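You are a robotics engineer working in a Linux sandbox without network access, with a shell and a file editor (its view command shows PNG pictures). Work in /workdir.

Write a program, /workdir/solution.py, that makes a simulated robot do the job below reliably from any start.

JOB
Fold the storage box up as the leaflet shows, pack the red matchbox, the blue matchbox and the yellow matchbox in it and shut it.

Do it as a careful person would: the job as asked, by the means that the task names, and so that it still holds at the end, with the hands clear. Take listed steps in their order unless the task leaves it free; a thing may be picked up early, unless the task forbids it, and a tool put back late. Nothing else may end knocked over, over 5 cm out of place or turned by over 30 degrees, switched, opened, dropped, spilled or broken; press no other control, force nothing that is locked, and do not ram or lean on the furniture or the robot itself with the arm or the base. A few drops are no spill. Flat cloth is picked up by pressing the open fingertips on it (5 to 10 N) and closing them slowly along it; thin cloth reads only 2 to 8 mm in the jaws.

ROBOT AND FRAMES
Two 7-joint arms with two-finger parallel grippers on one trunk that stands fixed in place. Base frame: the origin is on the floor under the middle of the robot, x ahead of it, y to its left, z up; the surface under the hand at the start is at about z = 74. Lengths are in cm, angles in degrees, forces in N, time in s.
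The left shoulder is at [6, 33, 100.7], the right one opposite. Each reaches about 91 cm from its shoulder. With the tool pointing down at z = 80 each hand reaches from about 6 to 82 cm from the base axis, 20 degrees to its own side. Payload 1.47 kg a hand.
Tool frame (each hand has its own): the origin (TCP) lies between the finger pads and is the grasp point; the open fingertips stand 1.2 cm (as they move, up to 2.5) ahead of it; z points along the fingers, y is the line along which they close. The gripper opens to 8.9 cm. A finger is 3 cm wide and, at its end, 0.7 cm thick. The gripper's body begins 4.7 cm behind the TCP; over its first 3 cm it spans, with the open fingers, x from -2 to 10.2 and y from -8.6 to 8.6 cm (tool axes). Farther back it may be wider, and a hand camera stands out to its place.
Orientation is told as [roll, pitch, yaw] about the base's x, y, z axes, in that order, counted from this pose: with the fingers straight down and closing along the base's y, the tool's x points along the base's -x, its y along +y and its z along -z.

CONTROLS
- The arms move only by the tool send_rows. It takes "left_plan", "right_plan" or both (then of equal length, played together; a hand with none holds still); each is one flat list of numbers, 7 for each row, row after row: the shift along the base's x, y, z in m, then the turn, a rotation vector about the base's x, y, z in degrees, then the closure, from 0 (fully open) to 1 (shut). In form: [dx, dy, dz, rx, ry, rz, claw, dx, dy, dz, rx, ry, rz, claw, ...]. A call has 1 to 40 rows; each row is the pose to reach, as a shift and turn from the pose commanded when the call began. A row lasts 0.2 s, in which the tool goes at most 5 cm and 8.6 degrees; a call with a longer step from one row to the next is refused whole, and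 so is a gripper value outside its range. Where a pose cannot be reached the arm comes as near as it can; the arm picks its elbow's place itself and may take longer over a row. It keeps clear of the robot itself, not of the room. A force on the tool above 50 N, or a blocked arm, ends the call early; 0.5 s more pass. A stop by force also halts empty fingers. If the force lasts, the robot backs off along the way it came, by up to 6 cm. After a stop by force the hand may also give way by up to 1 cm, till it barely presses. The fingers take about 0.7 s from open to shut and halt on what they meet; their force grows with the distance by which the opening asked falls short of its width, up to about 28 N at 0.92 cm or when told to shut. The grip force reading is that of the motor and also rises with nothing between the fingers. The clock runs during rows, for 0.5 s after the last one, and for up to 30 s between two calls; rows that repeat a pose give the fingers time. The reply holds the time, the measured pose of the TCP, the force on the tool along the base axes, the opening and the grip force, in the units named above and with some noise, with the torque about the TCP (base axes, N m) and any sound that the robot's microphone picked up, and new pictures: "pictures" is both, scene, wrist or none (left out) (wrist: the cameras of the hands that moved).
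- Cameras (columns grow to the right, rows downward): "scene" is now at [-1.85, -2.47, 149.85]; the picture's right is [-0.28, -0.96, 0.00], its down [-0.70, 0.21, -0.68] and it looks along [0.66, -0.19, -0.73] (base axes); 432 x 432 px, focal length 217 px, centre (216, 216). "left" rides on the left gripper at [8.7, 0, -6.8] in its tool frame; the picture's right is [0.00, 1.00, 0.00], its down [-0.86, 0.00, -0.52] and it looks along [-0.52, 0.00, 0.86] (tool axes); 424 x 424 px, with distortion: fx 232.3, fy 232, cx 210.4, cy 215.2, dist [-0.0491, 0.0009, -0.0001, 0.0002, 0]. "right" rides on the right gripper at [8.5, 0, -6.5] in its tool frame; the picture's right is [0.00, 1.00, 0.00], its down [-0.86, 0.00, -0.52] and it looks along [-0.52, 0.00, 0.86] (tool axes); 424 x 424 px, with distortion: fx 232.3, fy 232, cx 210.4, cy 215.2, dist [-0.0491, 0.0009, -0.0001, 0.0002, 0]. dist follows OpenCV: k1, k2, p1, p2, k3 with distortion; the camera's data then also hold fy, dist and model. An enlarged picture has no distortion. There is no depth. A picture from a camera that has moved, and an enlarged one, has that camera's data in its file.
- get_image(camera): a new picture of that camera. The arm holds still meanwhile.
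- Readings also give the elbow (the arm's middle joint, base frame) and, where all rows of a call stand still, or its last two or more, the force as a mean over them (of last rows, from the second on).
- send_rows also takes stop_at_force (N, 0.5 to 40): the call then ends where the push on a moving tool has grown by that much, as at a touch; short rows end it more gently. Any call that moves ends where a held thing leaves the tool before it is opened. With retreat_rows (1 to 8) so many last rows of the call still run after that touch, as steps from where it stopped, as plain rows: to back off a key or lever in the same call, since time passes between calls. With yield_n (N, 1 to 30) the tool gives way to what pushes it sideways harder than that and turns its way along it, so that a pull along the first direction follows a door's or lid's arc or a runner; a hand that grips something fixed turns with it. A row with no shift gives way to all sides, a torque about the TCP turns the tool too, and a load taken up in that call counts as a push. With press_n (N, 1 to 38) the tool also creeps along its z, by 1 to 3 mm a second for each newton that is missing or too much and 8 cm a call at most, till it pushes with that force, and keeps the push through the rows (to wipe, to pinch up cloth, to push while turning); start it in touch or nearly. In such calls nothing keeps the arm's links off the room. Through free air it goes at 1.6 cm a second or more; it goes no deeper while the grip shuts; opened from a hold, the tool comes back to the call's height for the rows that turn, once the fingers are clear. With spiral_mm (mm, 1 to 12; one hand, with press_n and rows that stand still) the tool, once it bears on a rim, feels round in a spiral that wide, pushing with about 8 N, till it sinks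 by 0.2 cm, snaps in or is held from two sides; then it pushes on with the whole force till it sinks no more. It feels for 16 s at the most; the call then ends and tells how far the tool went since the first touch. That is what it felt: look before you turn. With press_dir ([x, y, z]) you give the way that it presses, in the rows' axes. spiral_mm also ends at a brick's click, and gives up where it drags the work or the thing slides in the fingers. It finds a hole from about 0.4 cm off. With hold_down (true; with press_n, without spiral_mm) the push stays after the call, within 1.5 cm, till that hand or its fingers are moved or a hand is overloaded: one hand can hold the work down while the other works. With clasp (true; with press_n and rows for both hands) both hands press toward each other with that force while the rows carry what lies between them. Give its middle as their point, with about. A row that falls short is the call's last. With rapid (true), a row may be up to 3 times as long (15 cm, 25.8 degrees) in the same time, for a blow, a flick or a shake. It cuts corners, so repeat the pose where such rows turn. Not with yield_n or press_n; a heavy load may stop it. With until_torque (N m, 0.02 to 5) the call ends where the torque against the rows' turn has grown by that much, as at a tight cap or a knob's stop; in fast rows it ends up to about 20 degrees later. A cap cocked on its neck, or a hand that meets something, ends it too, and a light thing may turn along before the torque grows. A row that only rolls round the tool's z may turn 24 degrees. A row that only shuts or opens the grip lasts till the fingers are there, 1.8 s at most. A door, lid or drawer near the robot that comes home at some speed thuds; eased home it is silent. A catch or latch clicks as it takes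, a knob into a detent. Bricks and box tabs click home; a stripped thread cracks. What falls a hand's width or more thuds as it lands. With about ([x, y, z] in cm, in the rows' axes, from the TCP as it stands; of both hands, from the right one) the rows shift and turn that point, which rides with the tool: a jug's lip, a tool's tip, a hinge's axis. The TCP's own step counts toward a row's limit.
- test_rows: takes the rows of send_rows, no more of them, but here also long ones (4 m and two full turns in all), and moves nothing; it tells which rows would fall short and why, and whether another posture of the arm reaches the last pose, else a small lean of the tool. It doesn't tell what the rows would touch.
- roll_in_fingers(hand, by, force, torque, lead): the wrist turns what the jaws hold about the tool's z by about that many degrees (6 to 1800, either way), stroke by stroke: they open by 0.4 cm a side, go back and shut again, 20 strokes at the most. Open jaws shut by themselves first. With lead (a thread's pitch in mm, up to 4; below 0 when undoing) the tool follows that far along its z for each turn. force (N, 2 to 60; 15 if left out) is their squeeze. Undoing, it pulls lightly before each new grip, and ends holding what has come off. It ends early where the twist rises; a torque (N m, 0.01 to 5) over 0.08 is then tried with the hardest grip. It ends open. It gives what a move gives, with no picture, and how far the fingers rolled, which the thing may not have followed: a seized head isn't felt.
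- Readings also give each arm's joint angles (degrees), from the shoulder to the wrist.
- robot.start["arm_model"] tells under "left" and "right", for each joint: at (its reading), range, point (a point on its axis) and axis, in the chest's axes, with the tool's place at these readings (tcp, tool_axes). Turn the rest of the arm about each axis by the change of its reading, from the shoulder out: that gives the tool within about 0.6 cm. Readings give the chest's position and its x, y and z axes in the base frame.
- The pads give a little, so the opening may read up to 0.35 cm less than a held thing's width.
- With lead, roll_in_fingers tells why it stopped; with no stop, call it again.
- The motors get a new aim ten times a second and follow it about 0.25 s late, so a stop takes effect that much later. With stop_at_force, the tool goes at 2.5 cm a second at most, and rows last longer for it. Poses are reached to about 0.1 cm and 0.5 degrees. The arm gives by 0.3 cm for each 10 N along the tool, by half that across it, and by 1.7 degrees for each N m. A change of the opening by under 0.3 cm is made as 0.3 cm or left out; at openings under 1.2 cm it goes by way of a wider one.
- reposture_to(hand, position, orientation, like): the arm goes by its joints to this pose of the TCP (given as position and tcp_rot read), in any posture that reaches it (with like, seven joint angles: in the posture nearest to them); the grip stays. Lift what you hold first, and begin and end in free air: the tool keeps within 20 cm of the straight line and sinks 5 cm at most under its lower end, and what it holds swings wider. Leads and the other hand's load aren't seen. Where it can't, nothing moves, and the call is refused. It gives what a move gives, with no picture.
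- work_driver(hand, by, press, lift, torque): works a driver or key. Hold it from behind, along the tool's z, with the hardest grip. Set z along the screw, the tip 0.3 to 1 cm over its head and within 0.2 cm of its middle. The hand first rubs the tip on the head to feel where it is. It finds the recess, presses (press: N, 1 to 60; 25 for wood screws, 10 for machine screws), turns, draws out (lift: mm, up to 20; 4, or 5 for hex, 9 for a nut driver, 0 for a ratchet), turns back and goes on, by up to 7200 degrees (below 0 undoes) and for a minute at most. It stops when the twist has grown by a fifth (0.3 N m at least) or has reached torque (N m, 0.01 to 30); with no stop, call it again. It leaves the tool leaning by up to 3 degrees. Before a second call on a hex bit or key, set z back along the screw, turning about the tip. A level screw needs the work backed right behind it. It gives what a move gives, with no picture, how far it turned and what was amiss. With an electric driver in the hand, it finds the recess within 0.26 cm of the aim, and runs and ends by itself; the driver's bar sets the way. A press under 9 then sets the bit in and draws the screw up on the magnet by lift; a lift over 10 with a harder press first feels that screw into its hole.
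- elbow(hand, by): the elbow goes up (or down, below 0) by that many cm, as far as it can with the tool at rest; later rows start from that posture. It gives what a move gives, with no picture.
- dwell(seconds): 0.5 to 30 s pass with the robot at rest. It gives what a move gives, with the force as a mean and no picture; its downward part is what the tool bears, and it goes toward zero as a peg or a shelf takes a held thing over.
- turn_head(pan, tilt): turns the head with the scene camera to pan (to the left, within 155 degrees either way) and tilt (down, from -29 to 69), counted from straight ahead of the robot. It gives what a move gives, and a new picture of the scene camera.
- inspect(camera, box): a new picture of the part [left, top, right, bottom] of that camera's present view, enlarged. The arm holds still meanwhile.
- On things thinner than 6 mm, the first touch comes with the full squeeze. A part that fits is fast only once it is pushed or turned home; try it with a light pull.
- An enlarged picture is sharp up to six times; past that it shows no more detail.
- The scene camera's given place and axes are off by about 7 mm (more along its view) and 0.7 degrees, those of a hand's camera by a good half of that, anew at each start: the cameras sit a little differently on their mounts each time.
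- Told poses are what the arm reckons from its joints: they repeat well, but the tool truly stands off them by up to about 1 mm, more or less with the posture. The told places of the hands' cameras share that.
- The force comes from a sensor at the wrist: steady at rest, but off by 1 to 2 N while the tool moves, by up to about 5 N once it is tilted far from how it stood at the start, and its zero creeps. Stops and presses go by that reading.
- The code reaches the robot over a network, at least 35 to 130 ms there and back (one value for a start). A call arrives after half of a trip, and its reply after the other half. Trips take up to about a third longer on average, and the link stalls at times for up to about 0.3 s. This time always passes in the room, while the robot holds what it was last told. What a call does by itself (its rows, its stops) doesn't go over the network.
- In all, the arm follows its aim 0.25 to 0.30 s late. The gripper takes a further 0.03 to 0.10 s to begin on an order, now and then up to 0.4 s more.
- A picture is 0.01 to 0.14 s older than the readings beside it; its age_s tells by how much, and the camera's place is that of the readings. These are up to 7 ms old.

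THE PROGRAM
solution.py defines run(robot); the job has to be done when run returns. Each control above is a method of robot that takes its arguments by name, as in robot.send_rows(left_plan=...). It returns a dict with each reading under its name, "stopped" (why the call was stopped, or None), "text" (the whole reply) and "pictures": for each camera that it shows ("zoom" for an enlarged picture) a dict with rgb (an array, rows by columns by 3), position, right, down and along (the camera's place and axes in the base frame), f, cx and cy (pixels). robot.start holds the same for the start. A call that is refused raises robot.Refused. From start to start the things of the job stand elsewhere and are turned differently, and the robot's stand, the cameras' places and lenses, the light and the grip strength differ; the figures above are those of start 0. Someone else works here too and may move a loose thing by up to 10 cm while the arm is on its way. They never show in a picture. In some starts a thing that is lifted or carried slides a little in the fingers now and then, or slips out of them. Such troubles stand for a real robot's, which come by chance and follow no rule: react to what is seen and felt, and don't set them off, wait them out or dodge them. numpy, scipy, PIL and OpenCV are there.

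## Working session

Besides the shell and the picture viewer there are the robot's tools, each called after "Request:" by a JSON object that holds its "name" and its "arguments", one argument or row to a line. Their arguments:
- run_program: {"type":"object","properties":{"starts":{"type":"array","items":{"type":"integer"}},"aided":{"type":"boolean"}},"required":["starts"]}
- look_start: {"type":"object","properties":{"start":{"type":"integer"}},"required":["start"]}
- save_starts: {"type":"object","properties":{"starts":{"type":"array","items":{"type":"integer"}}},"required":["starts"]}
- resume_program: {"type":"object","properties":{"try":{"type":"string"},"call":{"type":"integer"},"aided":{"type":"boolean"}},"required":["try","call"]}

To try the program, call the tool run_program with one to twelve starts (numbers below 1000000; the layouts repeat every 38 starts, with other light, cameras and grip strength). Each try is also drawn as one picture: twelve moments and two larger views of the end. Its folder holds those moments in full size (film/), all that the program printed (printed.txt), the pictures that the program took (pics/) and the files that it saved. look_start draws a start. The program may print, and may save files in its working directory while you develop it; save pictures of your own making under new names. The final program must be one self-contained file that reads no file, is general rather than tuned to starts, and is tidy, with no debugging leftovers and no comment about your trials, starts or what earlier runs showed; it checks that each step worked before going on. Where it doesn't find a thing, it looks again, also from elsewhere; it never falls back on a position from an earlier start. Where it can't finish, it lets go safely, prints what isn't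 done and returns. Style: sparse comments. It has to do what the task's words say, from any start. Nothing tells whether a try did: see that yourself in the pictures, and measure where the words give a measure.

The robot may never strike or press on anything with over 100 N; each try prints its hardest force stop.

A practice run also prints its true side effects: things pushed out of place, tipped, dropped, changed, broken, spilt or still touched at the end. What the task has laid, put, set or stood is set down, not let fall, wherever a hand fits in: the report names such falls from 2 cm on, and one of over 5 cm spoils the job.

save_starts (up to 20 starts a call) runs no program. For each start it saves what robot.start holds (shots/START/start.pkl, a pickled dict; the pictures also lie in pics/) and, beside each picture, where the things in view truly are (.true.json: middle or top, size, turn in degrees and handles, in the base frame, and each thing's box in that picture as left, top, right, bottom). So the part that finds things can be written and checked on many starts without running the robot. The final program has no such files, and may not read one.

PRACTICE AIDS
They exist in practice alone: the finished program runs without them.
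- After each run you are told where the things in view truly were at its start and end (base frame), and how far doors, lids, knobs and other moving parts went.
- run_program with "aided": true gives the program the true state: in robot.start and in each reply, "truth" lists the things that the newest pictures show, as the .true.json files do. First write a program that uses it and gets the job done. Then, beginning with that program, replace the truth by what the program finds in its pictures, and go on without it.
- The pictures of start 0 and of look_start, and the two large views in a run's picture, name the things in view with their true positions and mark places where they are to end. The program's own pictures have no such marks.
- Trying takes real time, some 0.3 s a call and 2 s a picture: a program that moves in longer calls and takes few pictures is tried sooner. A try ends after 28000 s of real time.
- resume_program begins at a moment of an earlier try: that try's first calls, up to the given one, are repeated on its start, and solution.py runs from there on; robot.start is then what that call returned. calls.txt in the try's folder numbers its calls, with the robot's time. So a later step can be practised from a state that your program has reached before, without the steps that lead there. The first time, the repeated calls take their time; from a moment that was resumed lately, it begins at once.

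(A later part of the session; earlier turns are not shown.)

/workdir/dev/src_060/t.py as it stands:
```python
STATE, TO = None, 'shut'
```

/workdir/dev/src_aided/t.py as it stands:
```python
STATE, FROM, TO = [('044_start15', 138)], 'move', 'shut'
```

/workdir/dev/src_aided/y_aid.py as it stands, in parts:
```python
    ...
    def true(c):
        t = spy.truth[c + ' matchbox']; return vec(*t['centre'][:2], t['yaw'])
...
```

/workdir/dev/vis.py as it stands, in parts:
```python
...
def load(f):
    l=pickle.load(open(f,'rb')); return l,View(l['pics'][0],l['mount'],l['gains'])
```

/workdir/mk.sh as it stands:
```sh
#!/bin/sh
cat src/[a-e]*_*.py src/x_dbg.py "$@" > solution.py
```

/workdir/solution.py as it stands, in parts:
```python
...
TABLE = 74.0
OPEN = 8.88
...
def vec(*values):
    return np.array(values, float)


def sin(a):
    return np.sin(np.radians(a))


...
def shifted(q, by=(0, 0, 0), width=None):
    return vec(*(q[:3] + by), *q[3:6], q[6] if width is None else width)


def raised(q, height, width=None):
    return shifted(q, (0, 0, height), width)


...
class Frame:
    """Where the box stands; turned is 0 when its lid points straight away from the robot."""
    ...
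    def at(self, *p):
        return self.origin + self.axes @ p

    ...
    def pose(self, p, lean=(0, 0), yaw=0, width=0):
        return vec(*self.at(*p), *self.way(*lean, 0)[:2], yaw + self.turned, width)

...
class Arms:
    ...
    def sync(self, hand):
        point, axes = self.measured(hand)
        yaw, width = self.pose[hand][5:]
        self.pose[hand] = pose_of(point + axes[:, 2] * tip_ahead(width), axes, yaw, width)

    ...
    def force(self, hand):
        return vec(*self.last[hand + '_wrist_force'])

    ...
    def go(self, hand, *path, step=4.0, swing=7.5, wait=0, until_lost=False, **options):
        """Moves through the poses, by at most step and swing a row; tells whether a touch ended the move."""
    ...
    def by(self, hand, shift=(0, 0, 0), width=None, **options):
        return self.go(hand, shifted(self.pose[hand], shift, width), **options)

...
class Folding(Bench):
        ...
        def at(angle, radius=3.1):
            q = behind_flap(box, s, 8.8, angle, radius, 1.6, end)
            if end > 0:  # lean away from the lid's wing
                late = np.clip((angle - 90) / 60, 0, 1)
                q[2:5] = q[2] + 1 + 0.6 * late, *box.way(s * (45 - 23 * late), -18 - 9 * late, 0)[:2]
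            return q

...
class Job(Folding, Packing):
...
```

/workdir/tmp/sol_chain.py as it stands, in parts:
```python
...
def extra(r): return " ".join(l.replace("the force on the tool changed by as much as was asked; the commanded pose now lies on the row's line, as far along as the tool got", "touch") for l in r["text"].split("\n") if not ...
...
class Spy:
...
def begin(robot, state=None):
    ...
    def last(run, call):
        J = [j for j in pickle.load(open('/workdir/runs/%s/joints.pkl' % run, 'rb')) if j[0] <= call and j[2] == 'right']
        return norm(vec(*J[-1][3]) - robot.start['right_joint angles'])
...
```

```bash
cd /workdir; cat src/t.py; sed -i "s/STATE, TO, SABOTAGE = .*/STATE, TO, SABOTAGE = None, 'park', None/" src/t.py; ./mk.sh src/y_aid.py src/t.py; tail -2 solution.py
```

```text
STATE, TO, SABOTAGE = None, 'front', None
    mark(spy, 'end', k + 1); print('end', spy.n, TAGS[k], 't%.0f' % job.arms.last['t'])
STATE, TO, SABOTAGE = None, 'park', None
```

Request:
{"name": "run_program", "arguments": {
  "starts": [150],
  "aided": true
}}

```text
start 150: the program ran to its end; ended at 128 s after 75 calls; force stops 0; side effects: none; picture: runs/085_start150/film.png
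truly, at the start (base frame, cm): storage box middle [33.0, -30.5, 74.1], turned -104.0 degrees; red matchbox middle [50.5, -14.0, 74.8], turned 74.0 degrees; storage box inside top [33.4, -30.6, 74.2], turned -104.0 degrees; blue matchbox middle [48.4, -52.2, 74.8], turned 154.0 degrees; yellow matchbox middle [57.7, -3.2, 74.8], turned -70.0 degrees; short paste brush middle [44.4, 1.5, 83.6], turned -90.0 degrees; storage box right inner wall middle [28.9, -47.1, 74.1], turned to 0.0 degrees (shut 90.0, open 0.0); storage box right back ear middle [38.1, -42.7, 74.1], turned to 0.0 degrees (shut 90.0, open 0.0); storage box right wall top middle [29.6, -44.3, 74.1], turned to 0.0 degrees (shut 90.0, open 0.0); glue pot middle [43.5, 1.5, 77.3], turned -90.0 degrees; storage box right lid wing middle [46.4, -43.8, 74.1], turned to 0.0 degrees (shut 90.0, open 0.0); storage box right outer wall middle [30.3, -41.5, 74.1], turned to -0.0 degrees (shut 90.0, open 0.0); yellow little drawer middle [36.0, 10.5, 79.2], turned 0.0 degrees; storage box left inner wall middle [37.1, -13.9, 74.1], turned to 0.0 degrees (shut 90.0, open 0.0); storage box left wall top middle [36.5, -16.7, 74.1], turned to 0.0 degrees (shut 90.0, open 0.0); red little drawer middle [49.5, 10.0, 79.2], turned -86.0 degrees
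truly, at the end (base frame, cm): storage box middle [32.3, -28.0, 74.1], turned -93.0 degrees; red matchbox middle [40.7, -69.7, 74.8], turned 0.0 degrees; storage box inside top [32.7, -28.0, 74.2], turned -93.0 degrees; blue matchbox middle [48.6, -69.2, 74.8], turned 180.0 degrees; yellow matchbox middle [32.1, -69.6, 74.8], turned 0.0 degrees; green round tray middle [35.4, -91.6, 75.2], turned 174.0 degrees; orange round tray middle [24.6, -91.6, 75.2], turned -168.0 degrees; storage box right inner wall middle [31.5, -45.1, 74.1], turned to 0.0 degrees (shut 90.0, open 0.0); storage box right outer wall middle [31.8, -39.3, 74.1], turned to 0.2 degrees (shut 90.0, open 0.0); yellow little drawer middle [36.0, 10.5, 79.2], turned 0.0 degrees; storage box right back ear middle [39.7, -39.0, 74.1], turned to 0.6 degrees (shut 90.0, open 0.0); short paste brush middle [44.4, 1.5, 83.6], turned -90.0 degrees; storage box right front ear middle [23.9, -38.3, 74.1], turned to 0.2 degrees (shut 90.0, open 0.0); little chest middle [44.5, 25.7, 78.4], turned -90.0 degrees; storage box right lid wing middle [48.0, -38.4, 74.1], turned to 0.5 degrees (shut 90.0, open 0.0); red little drawer middle [49.5, 10.0, 79.2], turned -86.0 degrees
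truly, parts that move: storage box right inner wall turns from 90 (shut) to 0 (open) degrees: 0 at the start, 0 to 0 on the way, 0 at the end; storage box right back ear turns from 90 (shut) to 0 (open) degrees: 0 at the start, 0 to 0.6 on the way, 0.6 at the end; storage box right wall top turns from 90 (shut) to 0 (open) degrees: 0 at the start, 0 to 0 on the way, 0 at the end; storage box right lid wing turns from 90 (shut) to 0 (open) degrees: 0 at the start, 0 to 0.5 on the way, 0.5 at the end; storage box right outer wall turns from 90 (shut) to 0 (open) degrees: -0 at the start, -0 to 0.2 on the way, 0.2 at the end; storage box left inner wall turns from 90 (shut) to 0 (open) degrees: 0 at the start, 0 to 0 on the way, 0 at the end; storage box left wall top turns from 90 (shut) to 0 (open) degrees: 0 at the start, 0 to 0 on the way, 0 at the end; storage box right front ear turns from 90 (shut) to 0 (open) degrees: -0 at the start, -0 to 0.2 on the way, 0.2 at the end
end 75 park t128
```

```bash
cd /workdir; cp dev/final_084.py solution.py; sed -n 40,100p runs/085_start150/trace.txt | cut -c1-220; python - <<E
import pickle,numpy as np
for j in pickle.load(open('runs/085_start150/joints.pkl','rb')):
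    if 44<=j[0]<=62: print(j[0],j[2],j[3],j[4],np.round(j[5],1))
E
sed -n 44,62p runs/085_start150/calls.txt | tr '\n' '|'; sed -n 44,62p runs/084_start150/calls.txt | tr '\n' '|'
```

```text
46 park t73 r tip[1.5 3.3 0.2] F[-0.1  0.2  0.7] w8.88  stopped in row 4 (right hand): touch
47 park t75 r tip[1.5 3.3 0.2] F[ 1.7 -1.1 10.3] w8.92  
48 park t82 r tip[-4.4  4.1  0.2] F[-0.3 -2.   5.6] w8.92 x=32.3 y=-28.0 yaw=-3 
49 park t83 r tip[-4.3  4.2  4.1] F[ 0.2  0.  -0.3] w8.84  
50 park t86 r tip[-4.3  0.2 25.4] F[0.4 0.6 0.1] w8.84  
@ 51 park box [ 32.2 -28. ] -2 err [-0.1  0. ] 1 
52 park t89 r tip[-25.8  22.8  25.9] F[0.3 0.2 0.2] w8.84  
@ 53 park spot yellow True true [57.7, -3.2, 74.8] -70.0 0 err [-0.13 -0.1 ] 1
54 park t91 r tip[-22.5  23.3   9.3] F[-0.1  0.6  0.7] w0.00  
55 park t92 r tip[-26.6  25.1   5.4] F[0.3 0.4 0.8] w0.00  
56 park t97 r tip[-26.7  25.    2.4] F[-0.1 -0.   1. ] w0.00  stopped in row 17 (right hand): touch
57 park t98 r tip[-26.8  25.1   2.4] F[0.4 0.4 3. ] w0.00  
58 park t101 r tip[-19.3  21.9   2.4] F[-1.1  0.8  3.3] w0.00  y[54.7, -10.0, 74.8]/-69/0 
59 park t102 r tip[-19.3  21.8   4.2] F[-0.2  0.4  0.5] w0.00  
60 park t104 r tip[-16.2  20.3  10.3] F[-0.2 -0.   0.6] w0.00  
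61 park t106 r tip[-21.1  23.4  26. ] F[0.1 0.4 0.2] w8.88  
@ 62 park spot yellow True true [54.6, -10.0, 74.8] -70.0 0 err [-0.01 -0.05] 1
64 park t111 r tip[-18.7  21.8   5.4] F[-0.   0.3  0.1] w5.80  
@ 65 park spot yellow True true [54.6, -10.0, 74.8] -70.0 0 err [ 0.16 -0.38] 1
66 park t112 r tip[-18.5  22.    2.7] F[-0.1  0.3  0.5] w5.80  
67 park t114 r tip[-18.4  22.    0.5] F[-0.   0.3  0.2] w5.80  
68 park t115 r tip[-18.4  21.9   0.4] F[0.1 0.2 0. ] w3.80  y[54.7, -10.0, 75.1]/-69/0 
69 park t116 r tip[-18.4  22.    2.9] F[ 0.3  0.3 -0.1] w3.80  y[54.7, -10.0, 77.5]/-69/0 
70 park t118 r tip[-10.2  22.2   2.9] F[ 0.1  0.3 -0.2] w3.80  y[54.6, -18.2, 77.5]/-69/0 
71 park t122 r tip[41.6  1.8  2.9] F[-0.2  0.4 -0.4] w3.80  y[32.1, -69.6, 77.5]/0/0 
72 park t125 r tip[41.6  1.8  0.3] F[-0.1  0.1  0.5] w3.80  y[32.1, -69.6, 74.9]/0/0 stopped in row 12 (right hand): touch
73 park t127 r tip[41.6  1.8  0.2] F[0.2 0.4 0.3] w5.76  
74 park t128 r tip[41.5  1.8  5.2] F[0.  0.  0.2] w5.76  
@ 75 park spot yellow True true [32.1, -69.6, 74.8] 0.0 0 err [ 0.57 -0.13] 0
# 75 end t128
44 right [-29.6, -10.7, 33.3, 163.5, 13.8, 26.0, 105.4] [6.51, -29.91, 130.3] [ 35.9 -32.7  77. ]
45 right [-32.2, -4.4, 34.8, 163.9, 7.9, 19.7, 109.6] [9.29, -31.6, 130.2] [ 35.9 -32.7  74.8]
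46 right [-33.1, -2.6, 34.9, 163.8, 5.2, 18.2, 111.4] [10.21, -32.09, 130.19] [ 35.9 -32.7  74.2]
47 right [-33.3, -2.2, 34.8, 163.6, 4.5, 18.3, 111.9] [10.3, -32.19, 130.1] [ 35.9 -32.7  74.2]
48 right [-28.4, 2.7, 37.6, 158.3, -4.3, 19.7, 92.7] [12.39, -32.8, 129.81] [ 38.1 -27.1  74.2]
49 right [-26.9, -8.3, 39.0, 158.1, 11.4, 28.7, 81.3] [7.3, -29.99, 130.29] [ 38.1 -27.2  78.1]
50 right [-28.3, -50.6, 34.0, 144.4, 26.6, 77.7, 139.7] [-10.09, -21.0, 122.7] [ 34.2 -24.3  99.4]
52 right [-17.2, 27.9, 61.7, 89.5, -26.6, 72.6, 172.7] [22.59, -33.29, 125.41] [56.  -3.  99.9]
54 right [-35.4, 29.0, 58.5, 128.7, -17.5, 13.2, 150.9] [22.11, -38.98, 124.99] [56.3 -6.3 83.3]
55 right [-17.4, 35.2, 43.7, 121.2, -20.9, 9.6, 155.6] [26.19, -35.51, 122.49] [58.3 -2.3 79.4]
56 right [-13.6, 38.5, 39.2, 120.6, -21.6, 6.2, 155.4] [27.6, -34.8, 121.09] [58.2 -2.1 76.4]
57 right [-13.3, 38.6, 39.0, 120.4, -21.6, 6.2, 155.5] [27.6, -34.7, 121.1] [58.3 -2.1 76.4]
58 right [-31.3, 34.1, 47.9, 133.8, -20.8, 2.7, 147.6] [24.59, -39.71, 123.0] [54.8 -9.5 76.4]
59 right [-35.0, 32.0, 52.4, 134.3, -19.2, 5.4, 147.2] [23.31, -40.11, 123.89] [54.7 -9.5 78.2]
60 right [-61.2, 27.3, 77.0, 139.2, -15.7, 14.3, 143.8] [17.51, -43.18, 126.2] [ 53.1 -12.5  84.3]
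61 right [-19.6, 28.1, 60.1, 86.8, -24.3, 79.1, 171.9] [22.69, -34.1, 125.28] [ 56.4  -7.8 100. ]
44 70.3 s send_rows|45 72.0 s send_rows|46 73.4 s send_rows|47 74.7 s send_rows|48 81.8 s send_rows|49 82.7 s send_rows|50 85.6 s send_rows|51 85.7 s get_image|52 88.9 s send_rows|53 89.1 s get_image|54 91.4 s send_rows|55 92.5 s send_rows|56 96.6 s send_rows|57 97.9 s send_rows|58 101.4 s send_rows|59 102.3 s send_rows|60 103.5 s send_rows|61 106.2 s send_rows|62 106.4 s get_image|44 65.3 s send_rows|45 65.4 s get_image|46 69.0 s send_rows|47 69.2 s get_image|48 71.7 s send_rows|49 73.0 s send_rows|50 74.7 s send_rows|51 76.2 s send_rows|52 77.5 s send_rows|53 81.2 s send_rows|54 82.5 s send_rows|55 86.8 s send_rows|56 89.3 s send_rows|57 92.2 s send_rows|58 95.5 s send_rows|59 95.6 s get_image|60 99.1 s send_rows|61 102.4 s send_rows|62 102.5 s get_image|
```

```bash
cd /workdir; cat > src/t6.py <<'E'
def run(robot):
    print(robot.start['text'])
    print(robot.start.get('stopped'))
    robot.get_image(camera='right'); r = robot.turn_head(pan=-50, tilt=60)
    print(r['text'])
E
./mk.sh src/t6.py; tail -3 solution.py
```

```text
    print(robot.start.get('stopped'))
    robot.get_image(camera='right'); r = robot.turn_head(pan=-50, tilt=60)
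    print(r['text'])
```

Request:
{"name": "resume_program", "arguments": {
  "try": "084_start150",
  "call": 53,
  "aided": true
}}

```text
start 150: the program ran to its end; ended at 83 s after 2 calls; force stops 1, the hardest at 50 N; side effects: keepsake is still touched; keepsake back is still touched; picture: runs/086_start150/film.png
truly, at the start (base frame, cm): storage box middle [33.0, -30.5, 74.1], turned -104.0 degrees; red matchbox middle [50.5, -14.0, 74.8], turned 74.0 degrees; storage box inside top [33.4, -30.6, 74.2], turned -104.0 degrees; blue matchbox middle [48.4, -52.2, 74.8], turned 154.0 degrees; yellow matchbox middle [57.7, -3.2, 74.8], turned -70.0 degrees; short paste brush middle [44.4, 1.5, 83.6], turned -90.0 degrees; storage box right inner wall middle [28.9, -47.1, 74.1], turned to 0.0 degrees (shut 90.0, open 0.0); storage box right back ear middle [38.1, -42.7, 74.1], turned to 0.0 degrees (shut 90.0, open 0.0); storage box right wall top middle [29.6, -44.3, 74.1], turned to 0.0 degrees (shut 90.0, open 0.0); glue pot middle [43.5, 1.5, 77.3], turned -90.0 degrees; storage box right lid wing middle [46.4, -43.8, 74.1], turned to 0.0 degrees (shut 90.0, open 0.0); storage box right outer wall middle [30.3, -41.5, 74.1], turned to -0.0 degrees (shut 90.0, open 0.0); yellow little drawer middle [36.0, 10.5, 79.2], turned 0.0 degrees; storage box left inner wall middle [37.1, -13.9, 74.1], turned to 0.0 degrees (shut 90.0, open 0.0); storage box left wall top middle [36.5, -16.7, 74.1], turned to 0.0 degrees (shut 90.0, open 0.0); red little drawer middle [49.5, 10.0, 79.2], turned -86.0 degrees
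truly, at the end (base frame, cm): storage box middle [32.2, -29.1, 74.1], turned -100.0 degrees; red matchbox middle [40.8, -69.7, 74.8], turned 0.0 degrees; storage box inside top [32.6, -29.2, 74.2], turned -100.0 degrees; blue matchbox middle [48.5, -69.4, 74.8], turned 179.0 degrees; yellow matchbox middle [57.7, -3.2, 74.8], turned -70.0 degrees; storage box back wall middle [40.2, -30.5, 74.1], turned to -0.0 degrees (shut 90.0, open 0.0); storage box front wall middle [24.3, -27.7, 74.1], turned to 0.3 degrees (shut 90.0, open 0.0); storage box right back ear middle [38.2, -41.0, 74.1], turned to 0.4 degrees (shut 90.0, open 0.0); storage box right outer wall middle [30.3, -40.2, 74.1], turned to 0.2 degrees (shut 90.0, open 0.0); storage box left back ear middle [41.8, -19.9, 74.1], turned to 0.5 degrees (shut 90.0, open 0.0); storage box left outer wall middle [34.2, -18.0, 74.1], turned to 0.5 degrees (shut 90.0, open 0.0); storage box lid middle [48.0, -31.8, 74.1], turned to 0.0 degrees (shut 90.0, open 0.0); storage box left wall top middle [34.7, -15.1, 74.1], turned to 0.0 degrees (shut 90.0, open 0.0); storage box right front ear middle [22.6, -38.2, 74.1], turned to 0.3 degrees (shut 90.0, open 0.0); storage box left front ear middle [26.3, -17.2, 74.1], turned to 0.0 degrees (shut 90.0, open 0.0); storage box right lid wing middle [46.5, -41.5, 74.1], turned to 0.3 degrees (shut 90.0, open 0.0)
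truly, parts that move: storage box right inner wall turns from 90 (shut) to 0 (open) degrees: 0 at the start, 0 to 0 on the way, -0 at the end; storage box right back ear turns from 90 (shut) to 0 (open) degrees: 0 at the start, 0 to 0.4 on the way, 0.4 at the end; storage box right wall top turns from 90 (shut) to 0 (open) degrees: 0 at the start, 0 to 0 on the way, -0 at the end; storage box right lid wing turns from 90 (shut) to 0 (open) degrees: 0 at the start, 0 to 0.3 on the way, 0.3 at the end; storage box right outer wall turns from 90 (shut) to 0 (open) degrees: -0 at the start, -0 to 0.2 on the way, 0.2 at the end; storage box left inner wall turns from 90 (shut) to 0 (open) degrees: 0 at the start, 0 to 0 on the way, 0 at the end; storage box left wall top turns from 90 (shut) to 0 (open) degrees: 0 at the start, 0 to 0 on the way, 0 at the end; storage box right front ear turns from 90 (shut) to 0 (open) degrees: -0 at the start, -0 to 0.3 on the way, 0.3 at the end
t: 81.2
left_position: [32.02, 20.03, 108.46]
left_tcp_rot: [0.1, 0.2, 0.0]
left_wrist_force: [0.0, 0.0, 0.1]
left_wrist_torque: [-0.01, 0.01, 0.02]
left_grip_width: 8.88
left_grasp_force: 0.0
left_joint angles: [48.8, -38.0, -15.1, 129.4, -9.2, 87.8, -142.8]
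left_elbow: [-2.2, 44.51, 126.89]
right_position: [35.44, -29.91, 75.36]
right_tcp_rot: [0.5, 0.0, 81.1]
right_wrist_force: [0.1, -1.8, 3.7]
right_wrist_torque: [0.0, -0.01, -0.02]
right_grip_width: 8.92
right_grasp_force: 0.7
right_joint angles: [-18.1, -2.5, 24.9, 163.9, 3.5, 18.9, 102.4]
right_elbow: [10.0, -32.0, 130.18]
right joints allow a turn about the tool's z of: [70.0, -280.0]
chest position: [-0.0, 0.01, 100.7]
chest axes: [[1.0, 0.0, 0.0], [0.0, 1.0, 0.0], [0.0, 0.0, 1.0]]
head pan, tilt: [-19.7, 64.9]
stops so far: 1, the hardest at 50 N
stopped in row 16 (right hand): the force on the tool passed its limit at 50 N (the readings are from after the stop); the commanded pose is now the measured one
stopped in row 16 (right hand): the force on the tool passed its limit at 50 N (the readings are from after the stop); the commanded pose is now the measured one
t: 82.9
left_position: [32.02, 20.03, 108.46]
left_tcp_rot: [0.1, 0.2, 0.0]
left_wrist_force: [-0.1, 0.3, 0.2]
left_wrist_torque: [-0.06, 0.0, 0.02]
left_grip_width: 8.88
left_grasp_force: 0.1
left_joint angles: [48.8, -38.0, -15.1, 129.4, -9.2, 87.8, -142.8]
left_elbow: [-2.2, 44.51, 126.89]
right_position: [35.43, -29.9, 75.36]
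right_tcp_rot: [0.5, 0.1, 81.1]
right_wrist_force: [0.2, -1.6, 3.7]
right_wrist_torque: [0.0, -0.01, -0.03]
right_grip_width: 8.92
right_grasp_force: 1.3
right_joint angles: [-18.1, -2.5, 24.9, 163.9, 3.5, 18.8, 102.4]
right_elbow: [10.0, -32.0, 130.18]
chest position: [-0.0, 0.01, 100.7]
chest axes: [[1.0, 0.0, 0.0], [0.0, 1.0, 0.0], [0.0, 0.0, 1.0]]
head pan, tilt: [-50.0, 60.0]
stops so far: 1, the hardest at 50 N
```

```bash
cd /workdir; cp dev/final_084.py solution.py; python - <<'E'
import pickle,glob,numpy as np,sys
sys.path.insert(0,'.')
import solution as S
st=pickle.load(open('shots/0/start.pkl','rb')) if glob.glob('shots/0/start.pkl') else pickle.load(open(glob.glob('shots/*/start.pkl')[0],'rb'))
am=st['arm_model']['right']
print(am if isinstance(am,list) else {k:(v if k!='joints' else [j['range'] for j in v]) for k,v in am.items()})
rows=[]
for f in sorted(glob.glob('runs/0[78]*/joints.pkl')):
    for j in pickle.load(open(f,'rb')):
        if j[2]=='right' and j[3][3]>158:
            tip,ax=j[5],j[6]; a=ax[:,2]; arm=tip-S.WRIST*a-S.SHOULDER*(1,-1,1)
            rows.append((f.split('/')[1],j[0],j[1],j[3][3],round(float(np.hypot(arm@a,np.linalg.norm(np.cross(arm,a))-7.6)),1),np.round(tip,1)))
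import collections
print(len(rows)); 
c=collections.defaultdict(list)
for r in rows: c[r[0],r[2]].append(r)
for k,v in c.items():
    m=max(v,key=lambda r:r[3]); print(k,len(v),m[1],m[3],m[4],m[5], 'min stretch',min(r[4] for r in v))
E
python - <<'E'
import glob,json
for s in range(38):
    fs=glob.glob('/workdir/shots/%d/pics/*scene*.true.json'%s)+glob.glob('/workdir/shots/%d/*scene*.true.json'%s)
    if not fs: continue
    T={t['name']:t for t in (lambda d: d if isinstance(d,list) else d.get('things',d))(json.load(open(fs[0])))}
    print(s, T.get('glue pot',{}).get('centre'), T.get('storage box',{}).get('centre'),end=' | ')
E
```

```text
{'at': [-77.84, -18.53, 47.09, 112.29, 13.63, 80.81, 145.51], 'range': [[-175.0, 175.0], [-116.0, 118.0], [-175.0, 175.0], [-3.0, 181.0], [-175.0, 175.0], [-95.0, 178.0], [-175.0, 175.0]], 'point': [[6.0, -33.0, 0.0], [6.0, -33.0, 0.0], [4.04, -23.9, 27.78], [8.51, -26.4, 28.92], [38.41, -44.72, 30.89], [38.41, -44.72, 30.89], [44.67, -49.02, 21.19]], 'axis': [[0.0, 0.0, 1.0], [0.9776, 0.2107, 0.0], [-0.067, 0.3107, 0.9482], [0.5192, 0.8223, -0.2328], [0.8137, -0.5589, -0.1595], [0.5662, 0.8243, -0.0002], [0.0001, -0.0002, -1.0]], 'slides': [False, False, False, False, False, False, False], 'tcp': [44.67, -49.02, 6.21], 'tool_axes': [[-1.0, -0.0001, -0.0001], [-0.0001, 1.0, -0.0002], [0.0001, -0.0002, -1.0]]}
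233
('076_start44', 'outL') 2 315 159.4 24.5 [ 38.9 -34.5  76. ] min stretch 24.5
('076_start44', 'wingL') 1 502 158.1 25.2 [ 38.8 -35.1  76.1] min stretch 25.2
('076_start48', 'outL') 2 298 158.6 24.2 [ 38.7 -34.7  76. ] min stretch 24.2
('076_start53', 'park') 2 43 165.9 20.9 [ 34.  -28.6  74.2] min stretch 20.9
('076_start53', 'front') 12 77 166.1 20.1 [ 33.5 -30.3  74.2] min stretch 20.1
('076_start53', 'back') 6 128 170.5 18.6 [ 31.5 -37.7  75.9] min stretch 18.6
('076_start53', 'beR') 5 194 169.6 18.8 [ 31.8 -38.   76.1] min stretch 18.8
('076_start53', 'feL') 5 240 162.7 22.3 [ 31.7 -37.9  76. ] min stretch 22.3
('076_start53', 'outL') 7 308 170.8 17.3 [ 31.1 -38.1  75.9] min stretch 17.3
('076_start53', 'inR') 11 373 165.0 21.4 [ 37.3 -41.   75.4] min stretch 21.4
('076_start53', 'pack1') 5 400 172.1 17.3 [ 32.9 -28.8  77.6] min stretch 17.3
('076_start53', 'pack2') 6 422 171.0 18.6 [ 35.6 -37.5  77.6] min stretch 18.6
('076_start53', 'pack3') 5 444 171.8 18.0 [ 34.4 -33.3  77.3] min stretch 18.0
('076_start53', 'wingL') 5 495 172.8 17.6 [ 30.5 -38.3  76.1] min stretch 17.6
('076_start56', 'outL') 1 346 158.1 25.0 [ 39.4 -35.7  76.1] min stretch 25.0
('076_start63', 'back') 6 145 167.2 19.1 [ 32.  -37.7  76.1] min stretch 19.1
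('076_start63', 'beR') 5 196 166.8 19.0 [ 32.  -37.9  75.9] min stretch 19.0
('076_start63', 'feL') 4 227 160.8 22.6 [ 31.8 -38.   76. ] min stretch 22.6
('076_start63', 'outL') 7 298 172.5 17.7 [ 31.5 -38.1  76. ] min stretch 17.7
('076_start63', 'inR') 10 383 162.6 22.4 [ 38.3 -40.7  75.2] min stretch 22.4
('076_start63', 'pack1') 5 409 167.6 18.7 [ 34.5 -28.4  77.7] min stretch 18.7
('076_start63', 'pack2') 5 432 168.0 19.9 [ 37.2 -37.1  75.2] min stretch 19.8
('076_start63', 'pack3') 5 453 168.3 19.2 [ 35.7 -33.   77.4] min stretch 19.2
('076_start63', 'wingL') 5 511 169.0 19.4 [ 32.4 -38.   76. ] min stretch 19.4
('076_start66', 'outL') 3 299 159.8 23.7 [ 38.2 -34.5  76. ] min stretch 23.7
('076_start67', 'back') 6 132 170.2 18.7 [ 31.7 -37.9  76.1] min stretch 18.7
('076_start67', 'beR') 5 198 169.0 19.0 [ 32.1 -37.9  76. ] min stretch 19.0
('076_start67', 'feL') 4 229 162.0 22.6 [ 31.9 -38.1  76. ] min stretch 22.6
('076_start67', 'outL') 7 297 169.1 18.0 [ 31.9 -37.9  76. ] min stretch 18.0
('076_start67', 'inR') 11 366 163.0 22.6 [ 38.4 -40.9  75.3] min stretch 22.6
('076_start67', 'pack1') 5 393 169.0 19.0 [ 34.6 -28.5  77.6] min stretch 19.0
('076_start67', 'pack2') 5 415 168.6 19.8 [ 37.  -37.   77.6] min stretch 19.8
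('076_start67', 'pack3') 5 437 169.6 19.2 [ 35.8 -32.8  77.5] min stretch 19.2
('076_start67', 'wingL') 5 488 169.9 19.1 [ 32.1 -37.6  76. ] min stretch 19.1
('082_start36', 'park') 6 45 169.0 19.5 [ 32.1 -27.   74.2] min stretch 19.5
('082_start36', 'front') 17 77 169.8 18.6 [ 32.2 -30.9  74.2] min stretch 18.6
('083_start36', 'front') 20 116 170.0 19.1 [ 32.6 -31.   74.7] min stretch 19.1
('085_start150', 'park') 7 45 163.9 22.2 [ 35.9 -32.7  74.8] min stretch 22.2
0 [58.5, 1.5, 77.3] [48.3, -33.9, 74.1] | 1 [68.5, 1.5, 77.3] [57.8, -24.7, 74.1] | 2 None [54.4, -22.5, 74.1] | 3 [48.5, 6.5, 77.3] [42.8, -18.4, 74.1] | 4 [68.5, 1.5, 77.3] [63.0, -24.2, 74.1] | 5 [68.5, 6.5, 77.3] [60.3, -25.3, 74.1] | 6 [58.5, 6.5, 77.3] [51.4, -25.6, 74.1] | 7 None [56.7, -29.9, 74.1] | 8 [48.5, 6.5, 77.3] [41.8, -28.1, 74.1] | 9 None [53.9, -32.8, 74.1] | 10 [58.5, 6.5, 77.3] [50.8, -26.6, 74.1] | 11 [58.5, 6.5, 77.3] [52.6, -29.1, 74.1] | 12 [68.5, 6.5, 77.3] [61.6, -31.0, 74.1] | 13 [63.5, 6.5, 77.3] [56.4, -29.2, 74.1] | 14 [48.5, 6.5, 77.3] [38.8, -14.5, 74.1] | 15 [43.5, 1.5, 77.3] [32.5, -21.2, 74.1] | 16 [63.5, 1.5, 77.3] [54.5, -29.5, 74.1] | 17 [63.5, 1.5, 77.3] [51.3, -27.1, 74.1] | 18 None [48.8, -35.5, 74.1] | 19 [58.5, 1.5, 77.3] [51.3, -32.8, 74.1] | 
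```

```bash
cd /workdir; cat > src/t6.py <<'E'
def run(robot):
    spy, job = begin(robot); arms = job.arms
    for h, yaw in (('left', 0), ('right', 70)):
        arms.pose[h][5:] = yaw, OPEN; arms.sync(h)
    robot.get_image(camera='right')
    print(arms.pose['right'], arms.last['right_joint angles'], arms.force('right'))
    box = job.box = Frame(33.0, -30.5, -14); goal = Frame(34, -4.7 - 24, 0); pivot = (0, 3.5, 0)
    way, spin = goal.origin - box.origin, 14
    after = Frame(*(box.origin + way)[:2], box.turned + spin)
    way = after.at(*pivot) - box.at(*pivot)
    print(shifted(box.pose(pivot, (0, 0), 90 - 0.8 * spin, OPEN), -0.55 * way))
    q, sway = arms.pose['right'], box.way(0, min(abs(spin) / 2, 3), 0)
    path = [q + vec(*(2.1 * way * t + sway * sin(720 * t)), 0, 0, 2.6 * spin * t, 0) for t in np.arange(1, 9) / 8]
    rows = arms.rows('right', path, 0.8, 6)
    print(len(rows), rows[14:18])
    try:
        arms.go('right', *path, step=0.8, swing=6, press_n=8, press_dir=[0, 0, -1])
    except Trouble as e:
        print(e)
    print(arms.pose['right'], arms.last['right_joint angles'], arms.force('right'), extra(arms.last))
E
./mk.sh src/t6.py; tail -1 solution.py
```

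```text
    print(arms.pose['right'], arms.last['right_joint angles'], arms.force('right'), extra(arms.last))
```

Request:
{"name": "resume_program", "arguments": {
  "try": "084_start150",
  "call": 52,
  "aided": true
}}

```text
start 150: the program crashed; ended at 78 s after 0 calls; force stops 0; side effects: keepsake is still touched; keepsake back is still touched; picture: runs/087_start150/film.png
truly, at the start (base frame, cm): storage box middle [33.0, -30.5, 74.1], turned -104.0 degrees; red matchbox middle [50.5, -14.0, 74.8], turned 74.0 degrees; storage box inside top [33.4, -30.6, 74.2], turned -104.0 degrees; blue matchbox middle [48.4, -52.2, 74.8], turned 154.0 degrees; yellow matchbox middle [57.7, -3.2, 74.8], turned -70.0 degrees; short paste brush middle [44.4, 1.5, 83.6], turned -90.0 degrees; storage box right inner wall middle [28.9, -47.1, 74.1], turned to 0.0 degrees (shut 90.0, open 0.0); storage box right back ear middle [38.1, -42.7, 74.1], turned to 0.0 degrees (shut 90.0, open 0.0); storage box right wall top middle [29.6, -44.3, 74.1], turned to 0.0 degrees (shut 90.0, open 0.0); glue pot middle [43.5, 1.5, 77.3], turned -90.0 degrees; storage box right lid wing middle [46.4, -43.8, 74.1], turned to 0.0 degrees (shut 90.0, open 0.0); storage box right outer wall middle [30.3, -41.5, 74.1], turned to -0.0 degrees (shut 90.0, open 0.0); yellow little drawer middle [36.0, 10.5, 79.2], turned 0.0 degrees; storage box left inner wall middle [37.1, -13.9, 74.1], turned to 0.0 degrees (shut 90.0, open 0.0); storage box left wall top middle [36.5, -16.7, 74.1], turned to 0.0 degrees (shut 90.0, open 0.0); red little drawer middle [49.5, 10.0, 79.2], turned -86.0 degrees
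truly, at the end (base frame, cm): storage box middle [33.0, -30.5, 74.1], turned -104.0 degrees; red matchbox middle [40.8, -69.7, 74.8], turned 0.0 degrees; storage box inside top [33.4, -30.6, 74.2], turned -104.0 degrees; blue matchbox middle [48.5, -69.4, 74.8], turned 179.0 degrees; yellow matchbox middle [57.7, -3.2, 74.8], turned -70.0 degrees; storage box back wall middle [40.9, -32.4, 74.1], turned to -0.0 degrees (shut 90.0, open 0.0); storage box right back ear middle [38.2, -42.7, 74.1], turned to 0.0 degrees (shut 90.0, open 0.0); storage box right outer wall middle [30.3, -41.5, 74.1], turned to 0.0 degrees (shut 90.0, open 0.0); storage box front wall middle [25.3, -28.6, 74.1], turned to 0.0 degrees (shut 90.0, open 0.0); storage box lid middle [48.6, -34.3, 74.1], turned to 0.0 degrees (shut 90.0, open 0.0); storage box left back ear middle [43.3, -22.0, 74.1], turned to 0.0 degrees (shut 90.0, open 0.0); storage box left outer wall middle [35.8, -19.5, 74.1], turned to 0.0 degrees (shut 90.0, open 0.0); storage box right front ear middle [22.8, -39.0, 74.1], turned to 0.0 degrees (shut 90.0, open 0.0); storage box right lid wing middle [46.4, -43.8, 74.1], turned to 0.0 degrees (shut 90.0, open 0.0); storage box right inner wall middle [28.9, -47.1, 74.1], turned to -0.0 degrees (shut 90.0, open 0.0); storage box left wall top middle [36.5, -16.7, 74.1], turned to -0.0 degrees (shut 90.0, open 0.0)
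truly, parts that move: storage box right inner wall turns from 90 (shut) to 0 (open) degrees: 0 at the start, 0 to 0 on the way, -0 at the end; storage box right back ear turns from 90 (shut) to 0 (open) degrees: 0 at the start, 0 to 0 on the way, 0 at the end; storage box right wall top turns from 90 (shut) to 0 (open) degrees: 0 at the start, 0 to 0 on the way, -0 at the end; storage box right lid wing turns from 90 (shut) to 0 (open) degrees: 0 at the start, 0 to 0 on the way, 0 at the end; storage box right outer wall turns from 90 (shut) to 0 (open) degrees: -0 at the start, -0 to -0 on the way, 0 at the end; storage box left inner wall turns from 90 (shut) to 0 (open) degrees: 0 at the start, 0 to 0 on the way, 0 at the end; storage box left wall top turns from 90 (shut) to 0 (open) degrees: 0 at the start, 0 to 0 on the way, -0 at the end; storage box right front ear turns from 90 (shut) to 0 (open) degrees: -0 at the start, -0 to -0 on the way, 0 at the end
Traceback (most recent call last):
  File "solution.py", line 1433, in run
    spy, job = begin(robot); arms = job.arms
               ~~~~~^^^^^^^
  File "solution.py", line 1408, in begin
    else: spy.step = 0; SCENE.update({k: v for k, v in robot.start['pictures']['scene'].items() if k != 'rgb'})
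                                                       ~~~~~~~~~~~~~~~~~~~~~~~^^^^^^^^^
KeyError: 'scene'
```

```bash
cd /workdir; sed -i "s/spy, job = begin(robot); arms = job.arms/job = Job(robot); arms = job.arms/; /robot.get_image(camera='right')/d" src/t6.py; ./mk.sh src/t6.py; head -4 src/t6.py
```

```text
def run(robot):
    job = Job(robot); arms = job.arms
    for h, yaw in (('left', 0), ('right', 70)):
        arms.pose[h][5:] = yaw, OPEN; arms.sync(h)
```

Request:
{"name": "resume_program", "arguments": {
  "try": "084_start150",
  "call": 52,
  "aided": true
}}

```text
start 150: the program ran to its end; ended at 82 s after 1 calls; force stops 1, the hardest at 50 N; side effects: keepsake is still touched; keepsake back is still touched; picture: runs/088_start150/film.png
truly, at the start (base frame, cm): storage box middle [33.0, -30.5, 74.1], turned -104.0 degrees; red matchbox middle [50.5, -14.0, 74.8], turned 74.0 degrees; storage box inside top [33.4, -30.6, 74.2], turned -104.0 degrees; blue matchbox middle [48.4, -52.2, 74.8], turned 154.0 degrees; yellow matchbox middle [57.7, -3.2, 74.8], turned -70.0 degrees; short paste brush middle [44.4, 1.5, 83.6], turned -90.0 degrees; storage box right inner wall middle [28.9, -47.1, 74.1], turned to 0.0 degrees (shut 90.0, open 0.0); storage box right back ear middle [38.1, -42.7, 74.1], turned to 0.0 degrees (shut 90.0, open 0.0); storage box right wall top middle [29.6, -44.3, 74.1], turned to 0.0 degrees (shut 90.0, open 0.0); glue pot middle [43.5, 1.5, 77.3], turned -90.0 degrees; storage box right lid wing middle [46.4, -43.8, 74.1], turned to 0.0 degrees (shut 90.0, open 0.0); storage box right outer wall middle [30.3, -41.5, 74.1], turned to -0.0 degrees (shut 90.0, open 0.0); yellow little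 drawer middle [36.0, 10.5, 79.2], turned 0.0 degrees; storage box left inner wall middle [37.1, -13.9, 74.1], turned to 0.0 degrees (shut 90.0, open 0.0); storage box left wall top middle [36.5, -16.7, 74.1], turned to 0.0 degrees (shut 90.0, open 0.0); red little drawer middle [49.5, 10.0, 79.2], turned -86.0 degrees
truly, at the end (base frame, cm): storage box middle [32.2, -29.1, 74.1], turned -99.0 degrees; red matchbox middle [40.8, -69.7, 74.8], turned 0.0 degrees; storage box inside top [32.6, -29.2, 74.2], turned -99.0 degrees; yellow matchbox middle [57.7, -3.2, 74.8], turned -70.0 degrees; storage box back wall middle [40.2, -30.3, 74.1], turned to -0.0 degrees (shut 90.0, open 0.0); storage box front wall middle [24.3, -27.9, 74.1], turned to 0.1 degrees (shut 90.0, open 0.0); storage box right outer wall middle [30.5, -40.3, 74.1], turned to 0.0 degrees (shut 90.0, open 0.0); storage box right back ear middle [38.4, -40.8, 74.1], turned to 0.4 degrees (shut 90.0, open 0.0); storage box left outer wall middle [33.9, -17.9, 74.1], turned to 0.2 degrees (shut 90.0, open 0.0); storage box left back ear middle [41.6, -19.7, 74.1], turned to 0.1 degrees (shut 90.0, open 0.0); storage box lid middle [48.0, -31.5, 74.1], turned to 0.0 degrees (shut 90.0, open 0.0); storage box left wall top middle [34.3, -15.0, 74.1], turned to 0.0 degrees (shut 90.0, open 0.0); storage box left front ear middle [26.0, -17.4, 74.1], turned to 0.0 degrees (shut 90.0, open 0.0); storage box left lid wing middle [49.6, -21.9, 74.1], turned to 0.1 degrees (shut 90.0, open 0.0); storage box right inner wall middle [29.6, -46.0, 74.1], turned to 0.0 degrees (shut 90.0, open 0.0); storage box left inner wall middle [34.8, -12.2, 74.1], turned to 0.0 degrees (shut 90.0, open 0.0)
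truly, parts that move: storage box right inner wall turns from 90 (shut) to 0 (open) degrees: 0 at the start, 0 to 0 on the way, 0 at the end; storage box right back ear turns from 90 (shut) to 0 (open) degrees: 0 at the start, 0 to 0.4 on the way, 0.4 at the end; storage box right wall top turns from 90 (shut) to 0 (open) degrees: 0 at the start, 0 to 0 on the way, 0 at the end; storage box right lid wing turns from 90 (shut) to 0 (open) degrees: 0 at the start, 0 to 0.3 on the way, 0.3 at the end; storage box right outer wall turns from 90 (shut) to 0 (open) degrees: -0 at the start, -0 to -0 on the way, 0 at the end; storage box left inner wall turns from 90 (shut) to 0 (open) degrees: 0 at the start, 0 to 0 on the way, 0 at the end; storage box left wall top turns from 90 (shut) to 0 (open) degrees: 0 at the start, 0 to 0 on the way, 0 at the end; storage box back wall turns from 90 (shut) to 0 (open) degrees: -0 at the start, -0 to -0 on the way, -0 at the end
[ 35.85 -32.67  74.17  -0.    -0.    65.6    8.88] [-21.4, -2.2, 22.7, 163.8, 2.7, 18.2, 113.2] [-2.7 -0.4  9.3]
[ 35.79 -32.8   74.     0.     0.    64.8    8.88]
36 [array([ 35.09, -29.87,  74.17,   0.  ,   0.  ,  81.07,   8.88]), array([ 35.73, -29.88,  74.17,   0.  ,   0.  ,  81.98,   8.88]), array([ 36.37, -29.88,  74.17,   0.  ,   0.  ,  82.89,   8.88]), array([ 37.01, -29.89,  74.17,   0.  ,   0.  ,  83.8 ,   8.88])]
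a move of the right hand was stopped by force
[ 34.93 -29.87  74.16   0.4   -0.06  81.3    8.88] [-17.7, -3.4, 25.0, 164.9, 4.8, 18.6, 101.4] [0.8 0.2 4.2] stopped in row 17 (right hand): the force on the tool passed its limit at 50 N (the readings are from after the stop); the commanded pose is now the measured one
```

```bash
cd /workdir; python - <<'E'
s=open('src/t6.py').read()
s=s.replace("arms.go('right', *path, step=0.8, swing=6, press_n=8, press_dir=[0, 0, -1])","print(arms.go('right', *path, step=0.8, swing=6, press_n=8, press_dir=[0, 0, -1], stop_at_force=20))")
open('src/t6.py','w').write(s)
E
./mk.sh src/t6.py; tail -5 solution.py
```

```text
    try:
        print(arms.go('right', *path, step=0.8, swing=6, press_n=8, press_dir=[0, 0, -1], stop_at_force=20))
    except Trouble as e:
        print(e)
    print(arms.pose['right'], arms.last['right_joint angles'], arms.force('right'), extra(arms.last))
```

Request:
{"name": "resume_program", "arguments": {
  "try": "084_start150",
  "call": 52,
  "aided": true
}}

```text
start 150: the program ran to its end; ended at 79 s after 1 calls; force stops 0; side effects: keepsake is still touched; keepsake back is still touched; picture: runs/089_start150/film.png
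truly, at the start (base frame, cm): storage box middle [33.0, -30.5, 74.1], turned -104.0 degrees; red matchbox middle [50.5, -14.0, 74.8], turned 74.0 degrees; storage box inside top [33.4, -30.6, 74.2], turned -104.0 degrees; blue matchbox middle [48.4, -52.2, 74.8], turned 154.0 degrees; yellow matchbox middle [57.7, -3.2, 74.8], turned -70.0 degrees; short paste brush middle [44.4, 1.5, 83.6], turned -90.0 degrees; storage box right inner wall middle [28.9, -47.1, 74.1], turned to 0.0 degrees (shut 90.0, open 0.0); storage box right back ear middle [38.1, -42.7, 74.1], turned to 0.0 degrees (shut 90.0, open 0.0); storage box right wall top middle [29.6, -44.3, 74.1], turned to 0.0 degrees (shut 90.0, open 0.0); glue pot middle [43.5, 1.5, 77.3], turned -90.0 degrees; storage box right lid wing middle [46.4, -43.8, 74.1], turned to 0.0 degrees (shut 90.0, open 0.0); storage box right outer wall middle [30.3, -41.5, 74.1], turned to -0.0 degrees (shut 90.0, open 0.0); yellow little drawer middle [36.0, 10.5, 79.2], turned 0.0 degrees; storage box left inner wall middle [37.1, -13.9, 74.1], turned to 0.0 degrees (shut 90.0, open 0.0); storage box left wall top middle [36.5, -16.7, 74.1], turned to 0.0 degrees (shut 90.0, open 0.0); red little drawer middle [49.5, 10.0, 79.2], turned -86.0 degrees
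truly, at the end (base frame, cm): storage box middle [33.5, -30.5, 74.1], turned -103.0 degrees; red matchbox middle [40.8, -69.7, 74.8], turned 0.0 degrees; storage box inside top [33.9, -30.6, 74.2], turned -103.0 degrees; yellow matchbox middle [57.7, -3.2, 74.8], turned -70.0 degrees; storage box back wall middle [41.4, -32.3, 74.1], turned to -0.0 degrees (shut 90.0, open 0.0); storage box right back ear middle [38.7, -42.7, 74.1], turned to 0.1 degrees (shut 90.0, open 0.0); storage box right outer wall middle [30.9, -41.5, 74.1], turned to 0.1 degrees (shut 90.0, open 0.0); storage box lid middle [49.1, -34.2, 74.1], turned to 0.0 degrees (shut 90.0, open 0.0); storage box front wall middle [25.7, -28.6, 74.1], turned to 0.1 degrees (shut 90.0, open 0.0); storage box left back ear middle [43.7, -21.9, 74.1], turned to 0.2 degrees (shut 90.0, open 0.0); storage box left outer wall middle [36.1, -19.5, 74.1], turned to 0.0 degrees (shut 90.0, open 0.0); storage box right lid wing middle [47.0, -43.7, 74.1], turned to 0.1 degrees (shut 90.0, open 0.0); storage box left wall top middle [36.8, -16.6, 74.1], turned to 0.0 degrees (shut 90.0, open 0.0); storage box right inner wall middle [29.6, -47.1, 74.1], turned to -0.0 degrees (shut 90.0, open 0.0); storage box left lid wing middle [51.5, -24.7, 74.1], turned to 0.0 degrees (shut 90.0, open 0.0); storage box left front ear middle [28.3, -18.3, 74.1], turned to 0.0 degrees (shut 90.0, open 0.0)
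truly, parts that move: storage box right inner wall turns from 90 (shut) to 0 (open) degrees: 0 at the start, 0 to 0 on the way, -0 at the end; storage box right back ear turns from 90 (shut) to 0 (open) degrees: 0 at the start, 0 to 0.1 on the way, 0.1 at the end; storage box right wall top turns from 90 (shut) to 0 (open) degrees: 0 at the start, 0 to 0 on the way, 0 at the end; storage box right lid wing turns from 90 (shut) to 0 (open) degrees: 0 at the start, 0 to 0.1 on the way, 0.1 at the end; storage box right outer wall turns from 90 (shut) to 0 (open) degrees: -0 at the start, -0 to 0.1 on the way, 0.1 at the end; storage box left inner wall turns from 90 (shut) to 0 (open) degrees: 0 at the start, 0 to 0 on the way, 0 at the end; storage box left wall top turns from 90 (shut) to 0 (open) degrees: 0 at the start, 0 to 0 on the way, 0 at the end; storage box back wall turns from 90 (shut) to 0 (open) degrees: -0 at the start, -0 to -0 on the way, -0 at the end
[ 35.85 -32.67  74.17  -0.    -0.    65.6    8.88] [-21.4, -2.2, 22.7, 163.8, 2.7, 18.2, 113.2] [-2.7 -0.4  9.3]
[ 35.79 -32.8   74.     0.     0.    64.8    8.88]
36 [array([ 35.09, -29.87,  74.17,   0.  ,   0.  ,  81.07,   8.88]), array([ 35.73, -29.88,  74.17,   0.  ,   0.  ,  81.98,   8.88]), array([ 36.37, -29.88,  74.17,   0.  ,   0.  ,  82.89,   8.88]), array([ 37.01, -29.89,  74.17,   0.  ,   0.  ,  83.8 ,   8.88])]
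True
[ 37.1  -32.76  74.2    0.28  -0.12  67.1    8.88] [-21.9, -0.2, 22.3, 161.3, 0.5, 19.2, 112.9] [-0.1 -0.8  2.6] stopped in row 4 (right hand): touch
```

```bash
cd /workdir; cat > src/t6.py <<'E'
def run(robot):
    job = Job(robot); arms = job.arms
    for h, yaw in (('left', 0), ('right', 70)):
        arms.pose[h][5:] = yaw, OPEN; arms.sync(h)
    arms.by('right', (0, 0, 2))
    for x, yaw in ((35, 66), (39, 66), (43, 66), (48, 66), (35, 90), (35, 15), (35, 160)):
        out = []
        for lim in (8, 14, 22, 32):
            q = vec(x, -32.7, TABLE + 0.17, 0, 0, yaw, OPEN)
            arms.go('right', raised(q, 0.8))
            arms.by('right', (0, 0, -1.2), step=0.3, stop_at_force=2)
            arms.by('right', press_n=8, press_dir=[0, 0, -1], wait=2)
            a = arms.by('right', (3, 0, 0), step=0.5, press_n=8, press_dir=[0, 0, -1], stop_at_force=lim)
            went = arms.pose['right'][0] - x
            b = arms.by('right', (-went, 0, 0), step=0.5, press_n=8, press_dir=[0, 0, -1], stop_at_force=lim)
            arms.by('right', (0, 0, 1))
            out.append((lim, a, b))
            if not a and not b: break
        print(x, yaw, out, arms.last['right_joint angles'])
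E
./mk.sh src/t6.py; tail -2 solution.py
```

```text
            if not a and not b: break
        print(x, yaw, out, arms.last['right_joint angles'])
```

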